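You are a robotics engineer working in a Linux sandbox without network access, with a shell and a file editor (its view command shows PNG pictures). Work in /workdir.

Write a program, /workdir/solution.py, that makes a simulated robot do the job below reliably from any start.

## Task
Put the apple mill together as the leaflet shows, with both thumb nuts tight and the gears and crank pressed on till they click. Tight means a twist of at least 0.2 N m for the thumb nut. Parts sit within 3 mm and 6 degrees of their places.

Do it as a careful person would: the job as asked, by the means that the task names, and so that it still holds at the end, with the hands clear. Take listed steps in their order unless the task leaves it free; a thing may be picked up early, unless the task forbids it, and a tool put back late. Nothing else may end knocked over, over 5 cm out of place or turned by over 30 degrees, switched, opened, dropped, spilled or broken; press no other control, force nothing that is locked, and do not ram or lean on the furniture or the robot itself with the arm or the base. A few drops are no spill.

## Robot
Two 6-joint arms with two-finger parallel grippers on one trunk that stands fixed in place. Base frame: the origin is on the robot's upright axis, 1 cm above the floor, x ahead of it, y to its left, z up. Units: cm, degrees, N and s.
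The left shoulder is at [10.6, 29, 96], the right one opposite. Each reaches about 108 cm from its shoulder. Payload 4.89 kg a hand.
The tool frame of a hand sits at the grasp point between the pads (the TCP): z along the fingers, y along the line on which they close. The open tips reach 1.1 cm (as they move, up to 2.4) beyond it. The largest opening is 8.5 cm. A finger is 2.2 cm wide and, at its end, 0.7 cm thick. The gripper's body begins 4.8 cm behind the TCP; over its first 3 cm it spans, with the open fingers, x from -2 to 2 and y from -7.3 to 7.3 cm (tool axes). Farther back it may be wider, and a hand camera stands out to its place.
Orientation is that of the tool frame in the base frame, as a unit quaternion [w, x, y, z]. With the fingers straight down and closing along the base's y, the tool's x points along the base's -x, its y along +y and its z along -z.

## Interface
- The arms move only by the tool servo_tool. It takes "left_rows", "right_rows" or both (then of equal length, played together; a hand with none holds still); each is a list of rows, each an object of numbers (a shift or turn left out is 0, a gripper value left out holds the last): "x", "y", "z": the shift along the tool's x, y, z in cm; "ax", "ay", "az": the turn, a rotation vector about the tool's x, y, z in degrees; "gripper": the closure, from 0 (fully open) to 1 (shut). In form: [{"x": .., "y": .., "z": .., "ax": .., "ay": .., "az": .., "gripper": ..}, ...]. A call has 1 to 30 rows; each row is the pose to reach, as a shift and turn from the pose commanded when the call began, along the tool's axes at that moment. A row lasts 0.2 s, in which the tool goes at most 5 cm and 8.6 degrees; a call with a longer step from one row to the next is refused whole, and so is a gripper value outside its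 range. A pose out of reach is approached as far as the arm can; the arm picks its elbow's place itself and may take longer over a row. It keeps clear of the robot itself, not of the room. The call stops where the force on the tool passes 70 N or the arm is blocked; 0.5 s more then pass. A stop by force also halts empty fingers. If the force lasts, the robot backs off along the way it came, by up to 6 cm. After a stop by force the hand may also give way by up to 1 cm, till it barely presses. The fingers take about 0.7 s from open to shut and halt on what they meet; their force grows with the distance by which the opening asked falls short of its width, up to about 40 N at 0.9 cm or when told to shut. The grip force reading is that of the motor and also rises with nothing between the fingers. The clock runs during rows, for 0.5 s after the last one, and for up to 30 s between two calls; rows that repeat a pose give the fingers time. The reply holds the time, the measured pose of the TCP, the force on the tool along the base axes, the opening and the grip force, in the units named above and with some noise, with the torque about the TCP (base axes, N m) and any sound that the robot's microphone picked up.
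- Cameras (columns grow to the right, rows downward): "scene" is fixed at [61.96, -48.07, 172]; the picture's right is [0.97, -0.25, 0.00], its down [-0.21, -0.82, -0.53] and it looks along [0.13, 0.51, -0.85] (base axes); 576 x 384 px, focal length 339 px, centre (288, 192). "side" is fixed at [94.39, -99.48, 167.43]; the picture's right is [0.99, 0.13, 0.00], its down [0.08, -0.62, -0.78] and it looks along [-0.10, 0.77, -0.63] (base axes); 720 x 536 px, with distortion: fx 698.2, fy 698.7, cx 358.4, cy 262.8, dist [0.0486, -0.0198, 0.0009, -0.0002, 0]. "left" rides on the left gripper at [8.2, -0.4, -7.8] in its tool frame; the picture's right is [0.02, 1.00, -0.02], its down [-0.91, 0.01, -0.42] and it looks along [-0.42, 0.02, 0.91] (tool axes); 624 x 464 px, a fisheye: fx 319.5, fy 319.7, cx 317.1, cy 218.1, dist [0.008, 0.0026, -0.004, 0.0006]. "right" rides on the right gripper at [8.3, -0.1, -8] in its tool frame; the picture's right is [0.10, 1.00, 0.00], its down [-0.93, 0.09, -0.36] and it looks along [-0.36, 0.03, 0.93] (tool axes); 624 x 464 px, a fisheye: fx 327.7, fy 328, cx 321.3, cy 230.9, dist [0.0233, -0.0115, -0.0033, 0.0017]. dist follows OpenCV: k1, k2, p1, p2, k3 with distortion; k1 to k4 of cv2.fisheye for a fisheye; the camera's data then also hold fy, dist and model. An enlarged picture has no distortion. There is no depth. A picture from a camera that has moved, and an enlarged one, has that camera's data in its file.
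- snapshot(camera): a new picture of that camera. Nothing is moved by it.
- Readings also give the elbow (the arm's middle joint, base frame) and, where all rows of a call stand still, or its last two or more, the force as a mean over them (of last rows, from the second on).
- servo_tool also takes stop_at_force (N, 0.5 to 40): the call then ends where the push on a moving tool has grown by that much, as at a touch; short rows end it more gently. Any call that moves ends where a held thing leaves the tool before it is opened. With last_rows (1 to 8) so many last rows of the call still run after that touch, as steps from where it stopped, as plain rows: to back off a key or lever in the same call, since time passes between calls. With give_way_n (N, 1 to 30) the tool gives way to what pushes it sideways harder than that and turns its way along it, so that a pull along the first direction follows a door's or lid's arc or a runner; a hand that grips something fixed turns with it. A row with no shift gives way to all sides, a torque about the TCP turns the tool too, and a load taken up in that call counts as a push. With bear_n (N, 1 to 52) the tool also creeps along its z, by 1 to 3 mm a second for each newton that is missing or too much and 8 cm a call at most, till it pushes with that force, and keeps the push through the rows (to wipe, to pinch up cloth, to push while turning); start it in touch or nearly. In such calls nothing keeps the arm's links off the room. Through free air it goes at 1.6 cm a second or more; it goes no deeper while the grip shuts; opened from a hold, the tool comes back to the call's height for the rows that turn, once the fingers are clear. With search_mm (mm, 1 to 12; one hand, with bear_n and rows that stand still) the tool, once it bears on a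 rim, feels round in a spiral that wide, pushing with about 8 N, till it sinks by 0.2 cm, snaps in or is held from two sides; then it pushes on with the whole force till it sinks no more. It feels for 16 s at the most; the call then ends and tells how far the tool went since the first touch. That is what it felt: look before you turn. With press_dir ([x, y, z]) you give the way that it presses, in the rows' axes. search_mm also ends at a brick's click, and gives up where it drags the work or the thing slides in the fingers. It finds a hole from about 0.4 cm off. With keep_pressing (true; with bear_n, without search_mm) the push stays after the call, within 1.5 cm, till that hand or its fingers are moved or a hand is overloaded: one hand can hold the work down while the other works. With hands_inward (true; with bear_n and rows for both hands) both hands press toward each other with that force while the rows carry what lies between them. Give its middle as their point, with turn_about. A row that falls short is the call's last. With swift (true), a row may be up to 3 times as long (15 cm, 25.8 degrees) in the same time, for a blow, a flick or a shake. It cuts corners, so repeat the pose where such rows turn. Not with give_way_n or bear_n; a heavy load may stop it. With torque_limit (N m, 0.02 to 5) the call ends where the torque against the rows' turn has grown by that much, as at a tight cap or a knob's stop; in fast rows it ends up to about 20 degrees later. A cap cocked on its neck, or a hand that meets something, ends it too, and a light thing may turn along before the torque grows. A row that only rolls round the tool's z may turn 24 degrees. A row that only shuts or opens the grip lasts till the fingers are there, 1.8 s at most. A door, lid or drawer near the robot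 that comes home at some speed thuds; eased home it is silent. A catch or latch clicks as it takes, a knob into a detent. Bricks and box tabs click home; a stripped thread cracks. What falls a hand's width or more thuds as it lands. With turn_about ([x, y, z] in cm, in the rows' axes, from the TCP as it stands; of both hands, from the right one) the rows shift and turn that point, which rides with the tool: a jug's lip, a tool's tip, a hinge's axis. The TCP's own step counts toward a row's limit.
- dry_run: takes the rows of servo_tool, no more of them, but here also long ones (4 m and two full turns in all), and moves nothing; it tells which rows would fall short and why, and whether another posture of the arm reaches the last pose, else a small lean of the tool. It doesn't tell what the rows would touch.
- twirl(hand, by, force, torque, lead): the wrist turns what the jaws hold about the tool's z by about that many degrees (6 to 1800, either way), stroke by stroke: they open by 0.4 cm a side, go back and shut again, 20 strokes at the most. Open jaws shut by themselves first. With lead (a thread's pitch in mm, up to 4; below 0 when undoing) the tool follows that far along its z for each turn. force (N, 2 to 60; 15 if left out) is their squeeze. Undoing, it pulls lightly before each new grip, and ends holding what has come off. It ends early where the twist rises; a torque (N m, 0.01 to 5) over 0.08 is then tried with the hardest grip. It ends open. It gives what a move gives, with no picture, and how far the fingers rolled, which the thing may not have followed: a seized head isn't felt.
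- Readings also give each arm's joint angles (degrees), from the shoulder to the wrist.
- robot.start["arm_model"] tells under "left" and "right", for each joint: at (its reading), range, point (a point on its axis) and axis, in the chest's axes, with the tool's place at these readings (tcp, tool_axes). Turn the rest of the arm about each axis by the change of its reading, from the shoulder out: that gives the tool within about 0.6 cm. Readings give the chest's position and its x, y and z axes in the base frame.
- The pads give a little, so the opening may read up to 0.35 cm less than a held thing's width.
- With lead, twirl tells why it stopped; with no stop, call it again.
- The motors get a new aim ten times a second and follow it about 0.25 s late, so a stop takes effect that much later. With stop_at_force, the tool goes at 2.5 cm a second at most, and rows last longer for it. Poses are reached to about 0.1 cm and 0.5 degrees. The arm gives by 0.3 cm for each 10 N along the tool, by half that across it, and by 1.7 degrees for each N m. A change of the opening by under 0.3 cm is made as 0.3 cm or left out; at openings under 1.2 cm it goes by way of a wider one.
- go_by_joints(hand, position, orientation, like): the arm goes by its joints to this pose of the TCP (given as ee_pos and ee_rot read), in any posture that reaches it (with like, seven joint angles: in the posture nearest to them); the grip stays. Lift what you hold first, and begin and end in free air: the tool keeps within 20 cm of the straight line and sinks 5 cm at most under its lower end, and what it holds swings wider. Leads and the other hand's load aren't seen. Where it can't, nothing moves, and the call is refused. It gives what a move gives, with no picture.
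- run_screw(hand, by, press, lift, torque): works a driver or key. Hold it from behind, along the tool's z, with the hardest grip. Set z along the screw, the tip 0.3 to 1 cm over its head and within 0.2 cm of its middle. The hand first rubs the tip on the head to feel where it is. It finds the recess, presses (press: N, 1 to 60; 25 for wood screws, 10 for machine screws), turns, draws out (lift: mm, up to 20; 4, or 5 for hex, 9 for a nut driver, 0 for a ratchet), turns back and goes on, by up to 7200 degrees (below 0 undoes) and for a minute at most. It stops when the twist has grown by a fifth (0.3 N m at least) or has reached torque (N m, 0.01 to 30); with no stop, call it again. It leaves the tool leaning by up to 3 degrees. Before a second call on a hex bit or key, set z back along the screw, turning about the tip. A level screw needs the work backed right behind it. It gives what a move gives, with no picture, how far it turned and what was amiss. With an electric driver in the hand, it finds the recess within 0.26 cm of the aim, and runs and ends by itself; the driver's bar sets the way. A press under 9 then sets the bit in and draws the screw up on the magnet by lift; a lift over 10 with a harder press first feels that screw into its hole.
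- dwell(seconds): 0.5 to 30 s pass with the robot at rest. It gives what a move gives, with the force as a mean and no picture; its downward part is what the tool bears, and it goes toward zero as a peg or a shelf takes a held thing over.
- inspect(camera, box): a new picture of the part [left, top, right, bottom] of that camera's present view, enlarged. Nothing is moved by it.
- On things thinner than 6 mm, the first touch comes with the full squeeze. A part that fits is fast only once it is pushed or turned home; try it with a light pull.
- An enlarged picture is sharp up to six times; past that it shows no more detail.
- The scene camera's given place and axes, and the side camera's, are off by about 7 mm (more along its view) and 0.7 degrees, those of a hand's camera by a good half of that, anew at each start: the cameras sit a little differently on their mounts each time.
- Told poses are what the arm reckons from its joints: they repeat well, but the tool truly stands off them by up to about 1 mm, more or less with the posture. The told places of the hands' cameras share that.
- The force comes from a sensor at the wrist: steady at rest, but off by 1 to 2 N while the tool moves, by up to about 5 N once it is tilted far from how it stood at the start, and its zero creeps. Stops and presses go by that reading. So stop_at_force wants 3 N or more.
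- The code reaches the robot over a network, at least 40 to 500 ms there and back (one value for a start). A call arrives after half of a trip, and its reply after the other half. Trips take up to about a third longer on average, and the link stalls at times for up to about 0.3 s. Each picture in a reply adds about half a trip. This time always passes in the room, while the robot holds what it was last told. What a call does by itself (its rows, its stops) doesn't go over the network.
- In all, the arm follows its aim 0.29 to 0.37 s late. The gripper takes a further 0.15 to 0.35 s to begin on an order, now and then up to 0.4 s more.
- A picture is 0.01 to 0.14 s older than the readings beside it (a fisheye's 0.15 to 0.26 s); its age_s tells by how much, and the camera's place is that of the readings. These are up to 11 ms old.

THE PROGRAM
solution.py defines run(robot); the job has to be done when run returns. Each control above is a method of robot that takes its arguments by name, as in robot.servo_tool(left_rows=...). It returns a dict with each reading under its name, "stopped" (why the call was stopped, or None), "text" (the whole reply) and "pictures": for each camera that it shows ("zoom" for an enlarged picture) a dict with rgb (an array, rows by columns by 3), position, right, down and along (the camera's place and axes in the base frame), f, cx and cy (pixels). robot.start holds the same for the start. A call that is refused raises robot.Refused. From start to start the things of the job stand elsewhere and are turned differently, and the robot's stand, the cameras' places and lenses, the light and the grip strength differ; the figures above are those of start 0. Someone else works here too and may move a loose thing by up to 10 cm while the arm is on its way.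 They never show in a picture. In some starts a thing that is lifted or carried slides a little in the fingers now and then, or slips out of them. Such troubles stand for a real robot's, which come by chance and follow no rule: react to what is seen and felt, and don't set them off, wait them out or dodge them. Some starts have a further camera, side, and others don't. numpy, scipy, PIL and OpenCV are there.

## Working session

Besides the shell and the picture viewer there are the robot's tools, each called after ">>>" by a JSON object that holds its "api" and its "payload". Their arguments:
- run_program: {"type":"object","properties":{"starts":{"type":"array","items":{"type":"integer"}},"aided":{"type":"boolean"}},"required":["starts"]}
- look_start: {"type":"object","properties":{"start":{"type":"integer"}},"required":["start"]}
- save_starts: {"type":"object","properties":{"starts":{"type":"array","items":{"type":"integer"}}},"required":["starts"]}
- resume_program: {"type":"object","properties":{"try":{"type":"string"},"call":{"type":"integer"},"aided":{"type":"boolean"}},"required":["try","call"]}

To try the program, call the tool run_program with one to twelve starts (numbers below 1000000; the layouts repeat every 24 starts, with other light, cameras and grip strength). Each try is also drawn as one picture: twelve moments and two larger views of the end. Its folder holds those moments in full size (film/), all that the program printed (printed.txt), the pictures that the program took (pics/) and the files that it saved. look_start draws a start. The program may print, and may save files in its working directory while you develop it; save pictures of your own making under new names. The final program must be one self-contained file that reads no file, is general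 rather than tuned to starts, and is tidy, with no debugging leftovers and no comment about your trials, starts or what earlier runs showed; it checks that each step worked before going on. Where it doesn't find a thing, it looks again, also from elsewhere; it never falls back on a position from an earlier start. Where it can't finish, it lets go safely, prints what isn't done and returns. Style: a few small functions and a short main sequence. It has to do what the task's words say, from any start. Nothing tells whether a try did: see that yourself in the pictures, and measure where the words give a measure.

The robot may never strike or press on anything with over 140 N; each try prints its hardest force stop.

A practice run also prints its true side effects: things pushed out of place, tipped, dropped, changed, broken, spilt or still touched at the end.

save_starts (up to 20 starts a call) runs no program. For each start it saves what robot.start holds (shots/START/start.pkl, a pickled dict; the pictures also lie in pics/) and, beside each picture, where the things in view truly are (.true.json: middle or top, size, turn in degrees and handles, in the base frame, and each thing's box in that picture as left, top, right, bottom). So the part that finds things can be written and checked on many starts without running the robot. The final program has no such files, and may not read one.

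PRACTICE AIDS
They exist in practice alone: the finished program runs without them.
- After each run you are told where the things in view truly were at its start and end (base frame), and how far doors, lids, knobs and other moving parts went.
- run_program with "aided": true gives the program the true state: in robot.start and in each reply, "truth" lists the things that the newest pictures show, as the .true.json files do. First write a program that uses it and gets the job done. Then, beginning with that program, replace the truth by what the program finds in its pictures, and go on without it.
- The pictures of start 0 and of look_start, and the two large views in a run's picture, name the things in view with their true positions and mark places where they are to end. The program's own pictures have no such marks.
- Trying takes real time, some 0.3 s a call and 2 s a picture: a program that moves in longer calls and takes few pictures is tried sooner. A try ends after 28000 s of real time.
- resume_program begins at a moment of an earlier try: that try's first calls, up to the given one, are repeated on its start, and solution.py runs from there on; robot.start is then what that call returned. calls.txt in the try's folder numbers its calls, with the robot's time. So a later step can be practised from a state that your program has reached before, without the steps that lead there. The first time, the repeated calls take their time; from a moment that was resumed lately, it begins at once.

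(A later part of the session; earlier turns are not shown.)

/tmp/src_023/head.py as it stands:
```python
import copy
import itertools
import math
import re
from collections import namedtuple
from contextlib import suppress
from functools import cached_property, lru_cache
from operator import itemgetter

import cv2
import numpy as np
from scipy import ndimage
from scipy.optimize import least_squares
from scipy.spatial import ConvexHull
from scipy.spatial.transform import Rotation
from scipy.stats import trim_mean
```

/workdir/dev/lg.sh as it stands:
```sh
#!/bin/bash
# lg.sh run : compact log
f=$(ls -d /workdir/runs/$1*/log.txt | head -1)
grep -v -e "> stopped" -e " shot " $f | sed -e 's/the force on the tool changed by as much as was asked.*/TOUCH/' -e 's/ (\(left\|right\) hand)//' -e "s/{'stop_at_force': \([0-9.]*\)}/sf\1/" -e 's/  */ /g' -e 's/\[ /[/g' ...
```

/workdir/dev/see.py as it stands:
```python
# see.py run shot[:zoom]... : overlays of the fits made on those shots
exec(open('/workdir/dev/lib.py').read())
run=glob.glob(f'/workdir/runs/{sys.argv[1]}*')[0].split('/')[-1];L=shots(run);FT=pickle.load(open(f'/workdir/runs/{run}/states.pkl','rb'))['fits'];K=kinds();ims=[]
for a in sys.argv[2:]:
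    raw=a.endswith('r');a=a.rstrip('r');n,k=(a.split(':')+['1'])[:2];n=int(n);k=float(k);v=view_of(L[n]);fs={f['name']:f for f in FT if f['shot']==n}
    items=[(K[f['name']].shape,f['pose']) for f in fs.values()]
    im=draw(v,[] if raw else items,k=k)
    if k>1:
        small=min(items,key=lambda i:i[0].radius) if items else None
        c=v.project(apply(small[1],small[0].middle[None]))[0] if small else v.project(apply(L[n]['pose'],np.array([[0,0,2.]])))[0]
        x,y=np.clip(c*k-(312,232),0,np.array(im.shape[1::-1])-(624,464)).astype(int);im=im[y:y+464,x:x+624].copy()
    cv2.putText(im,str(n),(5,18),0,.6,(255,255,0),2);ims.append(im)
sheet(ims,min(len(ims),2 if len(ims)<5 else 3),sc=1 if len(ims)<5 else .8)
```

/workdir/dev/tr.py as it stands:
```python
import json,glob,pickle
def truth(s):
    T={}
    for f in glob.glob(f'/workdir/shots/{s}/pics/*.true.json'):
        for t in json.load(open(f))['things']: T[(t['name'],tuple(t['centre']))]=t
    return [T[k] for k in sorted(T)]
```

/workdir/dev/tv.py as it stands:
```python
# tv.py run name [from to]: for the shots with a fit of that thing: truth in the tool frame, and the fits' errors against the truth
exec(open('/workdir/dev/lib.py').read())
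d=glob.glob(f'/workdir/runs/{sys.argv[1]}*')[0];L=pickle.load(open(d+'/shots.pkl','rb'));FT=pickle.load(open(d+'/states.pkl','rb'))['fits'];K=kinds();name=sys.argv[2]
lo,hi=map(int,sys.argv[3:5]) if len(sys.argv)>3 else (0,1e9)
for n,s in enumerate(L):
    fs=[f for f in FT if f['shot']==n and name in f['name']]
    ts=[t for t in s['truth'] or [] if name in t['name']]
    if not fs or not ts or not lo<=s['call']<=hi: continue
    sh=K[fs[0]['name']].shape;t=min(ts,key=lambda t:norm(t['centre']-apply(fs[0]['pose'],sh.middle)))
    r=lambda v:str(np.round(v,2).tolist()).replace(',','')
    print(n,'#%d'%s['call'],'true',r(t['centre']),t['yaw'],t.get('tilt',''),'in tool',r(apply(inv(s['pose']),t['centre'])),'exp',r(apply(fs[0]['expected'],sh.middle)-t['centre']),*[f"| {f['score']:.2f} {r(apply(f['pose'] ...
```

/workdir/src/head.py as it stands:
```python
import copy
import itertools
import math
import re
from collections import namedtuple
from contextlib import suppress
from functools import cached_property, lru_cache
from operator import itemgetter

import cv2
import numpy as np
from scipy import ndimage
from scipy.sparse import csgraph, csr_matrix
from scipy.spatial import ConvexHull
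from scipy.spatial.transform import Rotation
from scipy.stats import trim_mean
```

```bash
cd /workdir && python3 dev/tv.py 026_start7 "small gear" 305 370; python3 dev/tv.py 026_start7 "frame" 340 370; python3 dev/tv.py 026_start5 "small gear" 290 330;  cat dev/lib.py; cat runs/026_start7/printed.txt | tail -40
```

```text
103 #313 true [68.8 -39.1 76.3] -22.0 0 in tool [-1.46 0.04 11.34] exp [0.01 0.11 -0.01] | 0.56 [-0.02 0.03 -0.0]
118 #352 true [68.6 -39.0 76.3] -16.0 0 in tool [-1.28 -0.1 11.4] exp [0.05 0.08 -0.02] | 0.55 [0.06 0.03 -0.02]
119 #358 true [71.2 -35.6 86.3] 166.0 90 in tool [-1.15 -0.0 2.48] exp [0.01 0.07 0.11] | 0.33 [-0.01 0.07 0.03] | 0.33 [-0.01 0.09 0.01]
120 #360 true [71.9 -32.5 86.2] 166.0 90 in tool [-1.16 -0.04 2.58] exp [-0.04 -0.0 0.18] | 0.34 [-0.06 -0.01 0.09] | 0.37 [-0.02 0.17 0.06]
121 #364 true [73.1 -27.0 86.4] 161.0 88 in tool [-1.18 -0.02 2.56] exp [-0.02 0.0 0.14] | 0.32 [-0.04 -0.0 0.12] | 0.43 [0.08 0.4 -0.11]
117 #349 true [77.2 -22.3 82.0] -13.0 0 in tool [0.33 -49.96 10.5] exp [-0.02 0.03 0.03] | 0.65 [0.01 0.08 0.04]
119 #358 true [77.2 -22.3 82.0] -13.0 0 in tool [-9.29 -2.91 14.99] exp [-0.02 0.03 0.03] | 0.66 [-0.01 0.27 0.01]
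120 #360 true [77.2 -22.3 82.0] -13.0 0 in tool [-6.94 -2.95 12.97] exp [-0.01 0.27 0.01] | 0.66 [0.0 0.23 0.03]
121 #364 true [78.0 -19.6 82.0] -15.0 0 in tool [-5.04 -2.94 11.2] exp [-0.8 -2.47 0.03] | 0.12 [-0.87 -2.44 0.04] | 0.28 [-0.29 -1.2 0.05]
94 #294 true [80.4 22.6 74.8] -12.0 0 in tool [1.37 -0.09 11.6] exp [0.0 0.07 0.04] | 0.59 [-0.04 0.07 0.03]
95 #301 true [66.9 -27.4 85.0] 149.0 90 in tool [1.3 0.07 2.43] exp [-0.05 0.06 -0.06] | 0.48 [-0.04 0.03 -0.07] | 0.49 [-0.04 0.03 -0.07]
96 #303 true [68.4 -25.0 84.9] 149.0 90 in tool [1.31 0.08 2.51] exp [-0.08 0.01 0.0] | 0.53 [-0.07 -0.02 -0.01] | 0.53 [-0.07 -0.01 -0.02]
97 #305 true [68.2 -25.0 84.9] 149.0 90 in tool [1.32 0.02 2.47] exp [-0.03 -0.01 -0.04] | 0.52 [-0.01 -0.03 -0.04] | 0.51 [0.02 0.02 -0.04]
98 #307 true [69.8 -22.5 84.9] 149.0 90 in tool [1.27 0.06 2.44] exp [-0.03 0.07 -0.03] | 0.57 [-0.03 0.04 -0.01] | 0.56 [-0.04 0.02 0.06]
99 #310 true [69.8 -22.5 84.9] 149.0 90 in tool [1.27 0.07 2.47] exp [-0.05 0.05 -0.0] | 0.57 [-0.05 0.02 0.01] | 0.56 [-0.06 0.01 0.06]
100 #326 true [69.9 -22.3 84.9] 149.0 90 in tool [1.34 0.09 11.47] exp [-0.09 0.01 -0.06] | 0.50 [-0.08 -0.01 -0.05]
import glob,os,pickle,sys,time
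_cwd=os.getcwd();os.makedirs('/tmp/w',exist_ok=True);os.chdir('/tmp/w')
for _f in ['/workdir/src/head.py','/workdir/dev/dbg.py']+sorted(glob.glob('/workdir/src/?_*.py')): exec(compile(open(_f).read(),_f,'exec'))
os.chdir(_cwd)
def shots(run):
    f=glob.glob(f'/workdir/runs/{run}/shots.pkl')[0];L=pickle.load(open(f,'rb'))
    for s in L: s['pic']=dict(s['pic'],rgb=cv2.imdecode(s['pic']['rgb'],1))
    return L
def view_of(s,correction=None):
    c=s['correction'] if correction is None else correction
    return View(s['pic'],c,[(jaws(round(s['opening'],1)),inv(s['mount']@c))],s['side'])
def draw(view,items,color=(0,255,0),k=1,im=None):
    if im is None: im=cv2.resize(view.rgb,None,fx=k,fy=k,interpolation=cv2.INTER_CUBIC)
    for i,(sh,T) in enumerate(items):
        e=view.edges(sh,T,[a for j,a in enumerate(items) if j!=i])
        for p,q in zip(view.project(apply(T,e[:,:3]-.06*e[:,3:])),view.project(apply(T,e[:,:3]+.06*e[:,3:]))):
            cv2.line(im,tuple(((p+.5)*k*16-8).astype(int)),tuple(((q+.5)*k*16-8).astype(int)),color,1,cv2.LINE_AA,4)
    return im
def sheet(ims,cols,out='/tmp/m.png',sc=1):
    h=max(i.shape[0] for i in ims);w=max(i.shape[1] for i in ims);W=np.zeros((h*((len(ims)+cols-1)//cols),w*cols,3),np.uint8)
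    for k,i in enumerate(ims): W[h*(k//cols):h*(k//cols)+i.shape[0],w*(k%cols):w*(k%cols)+i.shape[1]]=i
    cv2.imwrite(out,cv2.resize(W,None,fx=sc,fy=sc,interpolation=cv2.INTER_AREA)[...,::-1])
sys.path.insert(0,'/workdir/dev')
from tr import truth
class FakeArm:
    def __init__(s,side):
        s.side=side;s.pose=s.aim=mirrored(side,PARKED);s.joints=posture(side,s.pose);s.opening=8.5;s.load=None
        s.mount=pose(Rotation.from_matrix(np.array([[.0,1,0],[-.91,.0,-.42],[-.42,.0,.91]]).T).as_matrix(),(8.3,-.1,-8));s.housing=housing(s.mount)
def fake_bench(start):
    b=Bench.__new__(Bench);b.arms=[FakeArm(s) for s in HANDS];K=kinds();TR=truth(start);b.things=[]
    b.table=[t['foot_top_z'][0] for t in TR if t['name']=='mill frame'][0]
    for t in TR:
        k=K[t['name'].replace('mill ','')];st=k.stances[0]
        if k is CRANK: st=k.stances[2] if t['foot_top_z'][1]-t['foot_top_z'][0]>4 else k.stances[0]
        T=turn('z',t['yaw'])@st;m=apply(T,k.shape.middle);b.things.append(Thing(k,shift(t['centre'][0]-m[0],t['centre'][1]-m[1],b.table)@T))
    b.frame=b.all(FRAME)[0];c=b.all(CRANK)[0]
    if min(gap(c.shape,c.pose,*o) for o in b.besides(c))<1 and abs(c.pose[2,2])<.5:
        m=apply(c.pose,c.shape.middle)*(1,1,0);c.pose=max((shift(*m)@turn('z',a)@shift(d)@shift(*-m)@c.pose for a in range(0,360,30) for d in(0,2)),key=lambda T:min(gap(c.shape,T,*o,2) for o in b.besides(c)))
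    if not b.all(REST):
        A,B=b.all(LONG_ROLLER)[0].pose,b.all(SHORT_ROLLER)[0].pose;b.things.append(Thing(REST,shift(*(B-A)[:2,3]/2,-4)@A))
    T,L=pickle.load(open('/workdir/dev/tables.pkl','rb'))[start%24]
    if start%24 in(2,5,6):
        C=apply(inv(T),np.vstack([apply(t.pose,t.shape.corners) for t in b.things]));T=T@shift(C[:,0].min()+34,apply(inv(T),b.frame.pose[:3,3])[1])
        if start%24==2: L=T@shift(14,-5)
    b.tabletop=shift(z=b.table-T[2,3])@T;b.things+=[Thing(LEAFLET,shift(z=b.table-L[2,3])@L),Thing(CRATE,b.tabletop@shift(25,53)@turn('z',90))]
    return b

def topmap(b,k=5):
    im=np.full((170*k,100*k,3),255,np.uint8);px=lambda P:np.int32(np.c_[(P[:,0]-35)*k,(85-P[:,1])*k])
    for t in b.things:
        for so in t.shape.solids: cv2.polylines(im,[cv2.convexHull(px(apply(t.pose,np.vstack(so[:2]))))],1,(0,0,0) if t.seat is None else (0,140,0),1)
    for a in b.arms:
        for sh in(jaws(round(a.opening,1)),a.housing):
            for so in sh.solids: cv2.polylines(im,[cv2.convexHull(px(apply(a.pose,np.vstack(so[:2]))))],1,(255,0,0),1)
        B,R=arm_balls(a.side,a.joints)
        for p,r in zip(px(B),R): cv2.circle(im,tuple(map(int,p)),int(r*k),(255,170,170),1)
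    cv2.polylines(im,[px(apply(b.tabletop,TABLE.shape.solids[0].low))],1,(100,100,255),1)
    return im

def synthetic(seed):
    while True:
        b=synthetic1(seed);seed+=120000
        if max(np.hypot(p[0]-6,abs(p[1])-42)-2*(t.kind in(HOPPER,GUARD)) for t in b.things if t.kind.grips for p in [apply(t.pose,t.shape.middle)])<105: return b
def synthetic1(seed):
    r=np.random.default_rng(seed);SMALL=(NUT,SMALL_GEAR,LARGE_GEAR,CRANK)
    if not os.path.exists('/tmp/pool.pkl'):
        pickle.dump([apply(inv(b.tabletop)@t.pose,t.shape.middle)[:2] for s in range(12) for b in [fake_bench(s)] for t in b.things if t.kind in SMALL],open('/tmp/pool.pkl','wb'))
    pool=pickle.load(open('/tmp/pool.pkl','rb'));b=fake_bench(seed%12)
    top=inv(shift(r.uniform(-104,-88),r.uniform(-9,9),-b.table)@turn('z',r.uniform(-15,15)));M=top@inv(b.tabletop);b.tabletop=top
    for t in b.things: t.pose=M@t.pose
    small=[t for t in b.things if t.kind in SMALL];b.things=[t for t in b.things if t not in small]
    ok=lambda t,T,g=1.3:on_table(top,apply(T,t.shape.corners),.5) and all(gap(t.shape,T,*o,2)>g for o in b.besides(t))
    for t in b.things:
        if t.kind in(FRAME,HOPPER,DISH,BAR,BOARD,GUARD):
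            for k in range(30):
                m=t.shape.middle*(1,1,0);a=r.uniform(-15,15)+(r.choice([0,0,0,90,180,-90]) if t.kind is FRAME else r.normal()*15)
                T=shift(*r.normal(size=2)*2.5)@t.pose@shift(*m)@turn('z',a)@shift(*-m)
                if ok(t,T): t.pose=T;break
    for t in small:
        while True:
            T=turn('z',r.uniform(0,360))@t.kind.stances[r.integers(len(t.kind.stances) if t.kind is CRANK else 1)%3]
            T=top@shift(*(pool[r.integers(len(pool))]+r.normal(size=2)*2-apply(T,t.shape.middle)[:2]))@T
            if ok(t,T) and all(norm(apply(T,t.shape.middle)[:2]-apply(o.pose,o.shape.middle)[:2])>7 for o in b.things if o.shape.radius>6): t.pose=T;b.things.append(t);break
    return b
Mishap: the scraper board slipped out of the fingers.
Mishap: the bearing bar slipped out of the fingers.
Mishap: the small gear slipped out of the fingers.
Mishap: the frame is not where it was.
Mishap: there is no free way for the right arm.
Mishap: there is no free way for the right arm.
Mishap: there is no free way for the right arm.
Not fitted: small gear, large gear, crank, hopper, finger guard.
```

```bash
cd /workdir && python3 dev/see.py 026_start7 119:2 120:2 120r 121:2r
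```

```text
(no output)
```

View /tmp/m.png

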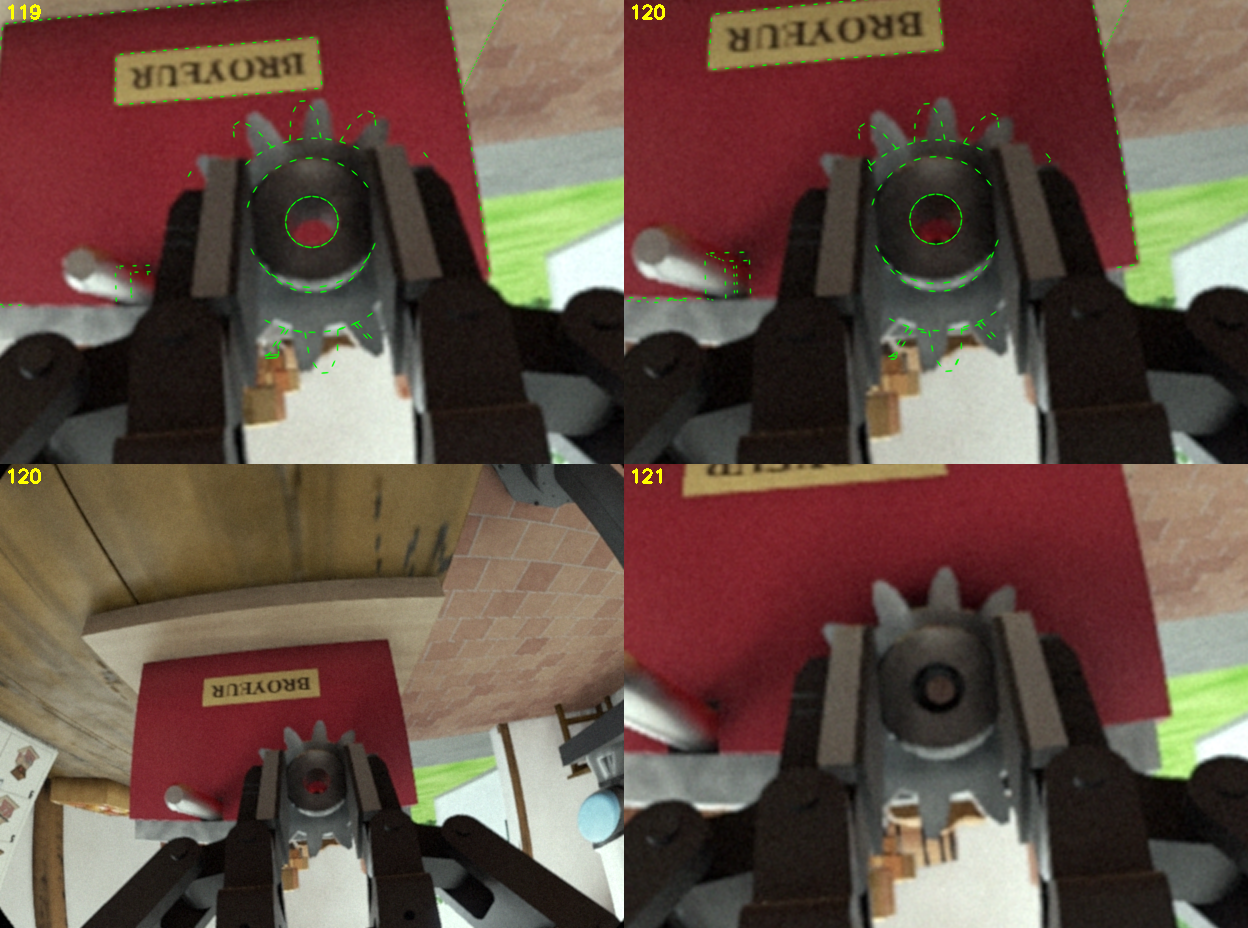

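```bash
cd /workdir && for d in runs/0*; do if [ -f $d/log.txt ]; then echo $(basename $d) plans $(grep -c " plan " $d/log.txt) left $(grep -c "#.*left the tool" $d/log.txt) slid $(grep -c "SLID" $d/log.txt) moved $(grep -c "not where it was" $d/log.txt); fi; done; grep -h -A12 "left the tool" runs/026_start7/log.txt | head -30 | cut -c1-250
```

```text
005_start0 plans 0 left 0 slid 0 moved 0
006_start0 plans 0 left 0 slid 0 moved 0
007_start0 plans 0 left 0 slid 0 moved 0
008_start0 plans 0 left 0 slid 0 moved 0
010_start0 plans 0 left 0 slid 0 moved 0
012_start3 plans 0 left 0 slid 0 moved 0
013_start1 plans 0 left 0 slid 0 moved 0
013_start34 plans 0 left 0 slid 0 moved 0
013_start4 plans 0 left 0 slid 0 moved 0
013_start7 plans 0 left 0 slid 0 moved 0
013_start8 plans 0 left 0 slid 0 moved 0
014_start3 plans 5 left 0 slid 0 moved 0
015_start3 plans 4 left 0 slid 0 moved 0
016_start3 plans 1 left 0 slid 0 moved 0
017_start3 plans 8 left 0 slid 0 moved 0
018_start3 plans 5 left 0 slid 0 moved 0
019_start3 plans 6 left 0 slid 0 moved 0
020_start10 plans 3 left 0 slid 0 moved 0
021_start10 plans 0 left 0 slid 0 moved 0
022_start10 plans 19 left 0 slid 3 moved 0
023_start0 plans 21 left 0 slid 2 moved 1
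023_start1 plans 2 left 1 slid 0 moved 0
023_start2 plans 19 left 0 slid 2 moved 1
023_start4 plans 18 left 0 slid 0 moved 0
024_start0 plans 22 left 0 slid 1 moved 0
024_start1 plans 7 left 1 slid 0 moved 0
025_start1 plans 3 left 0 slid 0 moved 1
026_start5 plans 21 left 2 slid 3 moved 0
026_start6 plans 16 left 2 slid 3 moved 1
026_start7 plans 15 left 3 slid 1 moved 1
  325   #133 r  7 {'stop_at_force': 16} at [82.36  3.35 86.36] err [-0.03 -0.02 -0.02  0.2   0.2  -0.2 ] F [ 0.4  0.5 -0.1] M [-0.08 0.07 -0.04] w 0.0 stopped in row 7 (right hand): the held thing left the tool; the commanded pose is now the measured
  325        > stopped in row 7 (right hand): the held thing left the tool; the commanded pose is now the measured one
  325 TROUBLE the scraper board slipped out of the fingers
  326   #134 r  1  at [82.36  3.35 86.35] err [ 0.    0.    0.01 -0.    0.   -0.  ] F [ 0.5  0.6 -0.1] M [-0.09 0.06 -0.04] w 1.81 
  327   #135 r  5  at [80.77  3.31 95.23] err [ 0.05 -0.   -0.01 -0.    0.   -0.  ] F [ 0.2  0.6 -0.4] M [-0.09 0.03 -0.03] w 1.81 
  331   #136 r  30  at [ 42.13 -67.78 113.21] err [ 0.07 -0.05  0.02  0.01 -0.16  0.08] F [0.4 1.1 0.5] M [-0.16 0.07 -0.01] w 1.81 
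  332   #137 r  4  at [ 40.02 -67.99 112.98] err [-0.01  0.02  0.02  0.19  0.17 -0.08] F [0.9 0.6 0.2] M [-0.1 0.13 -0.01] w 1.81 
  335   #138 r  15  at [ 73.01 -34.   109.98] err [-0.01  0.01  0.02  0.01  0.1  -0.01] F [0.5 1.4 0.7] M [-0.25 0.05 0.06] w 8.53 
  336   #139 r shot 43
  338   #140 r  12  at [ 71.01 -75.99 110.  ] err [ 0.01  0.01  0.   -0.12 -0.13  0.31] F [0.8 1.6 0.3] M [-0.24 0.12 0.02] w 8.53 
  340   #141 r shot 44
  342   #142 r  16  at [ 59.01 -64.03 110.01] err [-0.01 -0.02 -0.02  0.01 -0.18 -0.28] F [ 0.9  1.9 -0.3] M [-0.25 0.08 0.01] w 8.53 
  344   #143 r shot 45
  346   #144 r  18  at [ 62.96 -47.99 110.01] err [-0.03  0.03  0.   -0.07 -0.17  0.08] F [-0.2  0.2  0.3] M [-0.04 -0.03 0.02] w 8.53 
--
  479   #205 r  22  at [ 82.25 -63.63  99.43] err [-13.05 -47.64  -4.47  -0.29  -0.13   1.87] F [0.9 0.6 0.1] M [-0.09 0.16 -0.03] w 0.0 stopped in row 6 (right hand): the held thing left the tool; the commanded pose is now the measured one
  479        > heard: thud
  479        > stopped in row 6 (right hand): the held thing left the tool; the commanded pose is now the measured one
  480   #206 r  2 {'stop_at_force': 10} at [ 82.26 -63.63  99.47] err [-0.01  0.   -0.04 -0.1   0.13  0.  ] F [ 0.7  0.6 -0.4] M [-0.1 0.12 -0.03] w 0.0 
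  480 TROUBLE the bearing bar slipped out of the fingers
  481   #207 r  1  at [ 82.26 -63.63  99.47] err [-0.01  0.   -0.04 -0.1   0.13  0.  ] F [ 0.6  0.5 -0.3] M [-0.08 0.11 -0.03] w 2.48 
  482   #208 r  5  at [ 82.18 -63.66 108.44] err [ 0.05 -0.03 -0.01 -0.    0.   -0.  ] F [ 0.5  0.8 -0.3] M [-0.13 0.11 -0.02] w 2.48 
  485   #209 r  17  at [ 39.97 -67.96 113.01] err [ 0.05  0.01 -0.01 -0.11  0.04  0.03] F [0.5 0.9 0.4] M [-0.12 0.08 -0.03] w 2.48 
  487   #210 r  18  at [ 76.06 -26.96 111.06] err [ 0.08  0.03 -0.04  0.04  0.23 -0.11] F [0.5 1.6 0.5] M [-0.26 0.06 0.07] w 8.53 
  489   #211 r shot 68
  491   #212 r  12  at [ 73.96 -69.08 111.02] err [-0.07 -0.04 -0.04  0.02  0.27 -0.16] F [0.7 1.3 0. ] M [-0.19 0.11 0.01] w 8.53 
  492   #213 r shot 69
  495   #214 r  16  at [ 61.98 -56.99 111.06] err [ 0.01  0.04 -0.05  0.14  0.21  0.15] F [1.1 1.7 0.3] M [-0.26 0.15 0.02] w 8.53 
  496   #215 r shot 70
  499   #216 r  19  at [ 66.04 -41.   110.99] err [ 0.03 -0.03 -0.   -0.13 -0.27 -0.03] F [0.5 0.6 0.3] M [-0.1 0.07 0.01] w 8.53 
```

```bash
cd /workdir && cp -r src /tmp/src_026 && cat dev/sub.py dev/resume.py dev/notwirl.py dev/tr.py; ls dev; dev/lg.sh 026_start6 220 | sed -n '/^ *428 plan/,/^ *492 plan/p' | grep -v "^ *[0-9]* #[0-9]* [lr] .* w 8.5" | head -40; python3 dev/tv.py 026_start6 "bearing bar" 185 230
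```

```text
def sub(f,a,b):
    f='/workdir/src/'+[x for x in __import__('os').listdir('/workdir/src') if x.startswith(f+'_')][0] if len(f)==1 else f
    s=open(f).read();assert s.count(a)==1,(f,a,s.count(a));open(f,'w').write(s.replace(a,b))
import traceback
def run(robot):
    try:
        b = resumed(robot)
        for seat in itertools.islice(seats(b), FROM or len(b.fitted()), None): mount(b, seat)
        clear_hands(b)
    except Exception: log(traceback.format_exc()); print(traceback.format_exc()[-600:])
    dump()
def _quick(self):
    self.place = self.place @ turn("z", -FIRST_TURN) @ shift(z=0.55)
Fitting.tighten = _quick
import json,glob,pickle
def truth(s):
    T={}
    for f in glob.glob(f'/workdir/shots/{s}/pics/*.true.json'):
        for t in json.load(open(f))['things']: T[(t['name'],tuple(t['centre']))]=t
    return [T[k] for k in sorted(T)]
ba.py
br.sh
dbg.py
exp_small.py
fails.py
gripcheck.py
leaf_1.pkl
leaf_10.pkl
leaf_3.pkl
leaf_4.pkl
leaf_7.pkl
leaf_8.pkl
leaflet.png
lg.sh
lib.py
m1.py
m2.py
m3.py
notwirl.py
only_frame.py
plan_test.py
pm.py
poses.pkl
pt.sh
resume.py
run_a.py
run_b.py
run_survey.py
see.py
sub.py
sv.py
sv_opt.py
tables.pkl
tr.py
tv.py
wrap.py
x_lib.py
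 428 plan bearing bar right 4.3 direct [73.6 1.03 85.45] tool z [-.04 -.34 -.94] [.32 -.13 -.94]
 431 #191 r 16 at [56.2 -41.39 84.64] err [-.05 -.06 .01 -.21 .02 -.14] F [-.7 -1. .9] M [.17 -.09 .04] w 3.24 
 433 fit bearing bar .88 132 [.05 .01 .01 0 .01 -.01]
 434 #193 r 3 at [56.09 -42.73 80.85] err [.03 -.01 .03 -.04 .02 -.11] F [-.7 -1.3 1.7] M [.23 -.07 .02] w 3.24 
 436 #194 r 11 sf6 at [55.97 -44.24 77.04] err [-.09 .06 -.88 -.29 .1 -.14] F [-1.1 -.1 1.7] M [.11 -.16 .05] w 3.24 stopped in row 11: TOUCH
 436 TROUBLE the fingers met something on their way to the bearing bar
 437 #195 r 1 at [55.97 -44.23 77.03] err [.01 0 .01 .07 -.08 -.01] F [-1. -.6 .6] M [.11 -.13 .03] w 4.03 
 438 #196 r 12 sf10 at [56.15 -42.46 81.7] err [.1 -.02 .01 .07 -.08 -.01] F [-.9 -1.6 -.1] M [.21 -.14 .04] w 4.03 
 440 #197 r 15 at [39.94 -67.92 113.01] err [.1 .01 -.01 . . .03] F [. -.2 -.4] M [.01 -.03 .0] w 4.03 
 491 fit frame .67 1797 [-.03 -.05 .02 -.04 . -.11]
 491 fit hopper .65 1633 [.01 .01 .04 -.05 .01 .2]
 491 fit finger guard .72 547 [-.02 .01 .05 -.01 -.02 .01]
 491 fit roller rest .7 1334 [-.02 -.03 .04 -.01 -.01 .03]
 491 fit crank .69 617 [-.01 .04 0 . . .13]
 491 fit large gear .55 1079 [.03 .01 .03 .01 0 0]
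 491 fit small gear .5 967 [.01 -.05 0 0 . -.18]
 491 fit bearing bar .18 511 [0 -.05 .01 . 0 .32]
 491 fit thumb nut .68 299 [-.01 -.02 -.03 . 0 .]
 491 fit thumb nut .71 277 [-.02 -.01 -.01 0 0 .]
 491 fit apple crate .52 756 [.04 -.07 .04 -.04 0 -.33]
 492 found bearing bar .74 [58.03 -37.88 73.27] 82
 492 checkpoint 226 survey
 492 plan bearing bar right 2.4 direct [73.6 1.03 85.45] tool z [0 0 -1.] [0 . -1.]
58 #187 true [68.1 -12.2 86.0] -23.0 1 in tool [0.08 0.0 2.42] exp [0.04 -0.02 0.31] | 0.68 [0.02 0.02 0.23] | 0.84 [0.05 0.02 0.06]
59 #190 true [68.1 -12.2 86.0] -23.0 0 in tool [0.09 -0.04 11.38] exp [0.09 0.1 0.05] | 0.83 [0.06 0.06 0.08]
60 #192 true [55.7 -44.8 73.8] -97.0 0 in tool [0.47 -0.11 11.35] exp [0.13 -0.02 0.05] | 0.88 [0.13 -0.07 0.06]
74 #226 true [57.9 -37.9 73.8] -98.0 0 in tool [15.95 -69.16 10.93] exp [-2.07 -6.97 0.06] | 0.18 [-2.12 -6.96 0.07]
75 #229 true [57.9 -37.9 73.8] -98.0 0 in tool [-0.0 0.11 11.12] exp [0.13 0.02 0.07] | 0.89 [0.07 -0.0 0.08]
```

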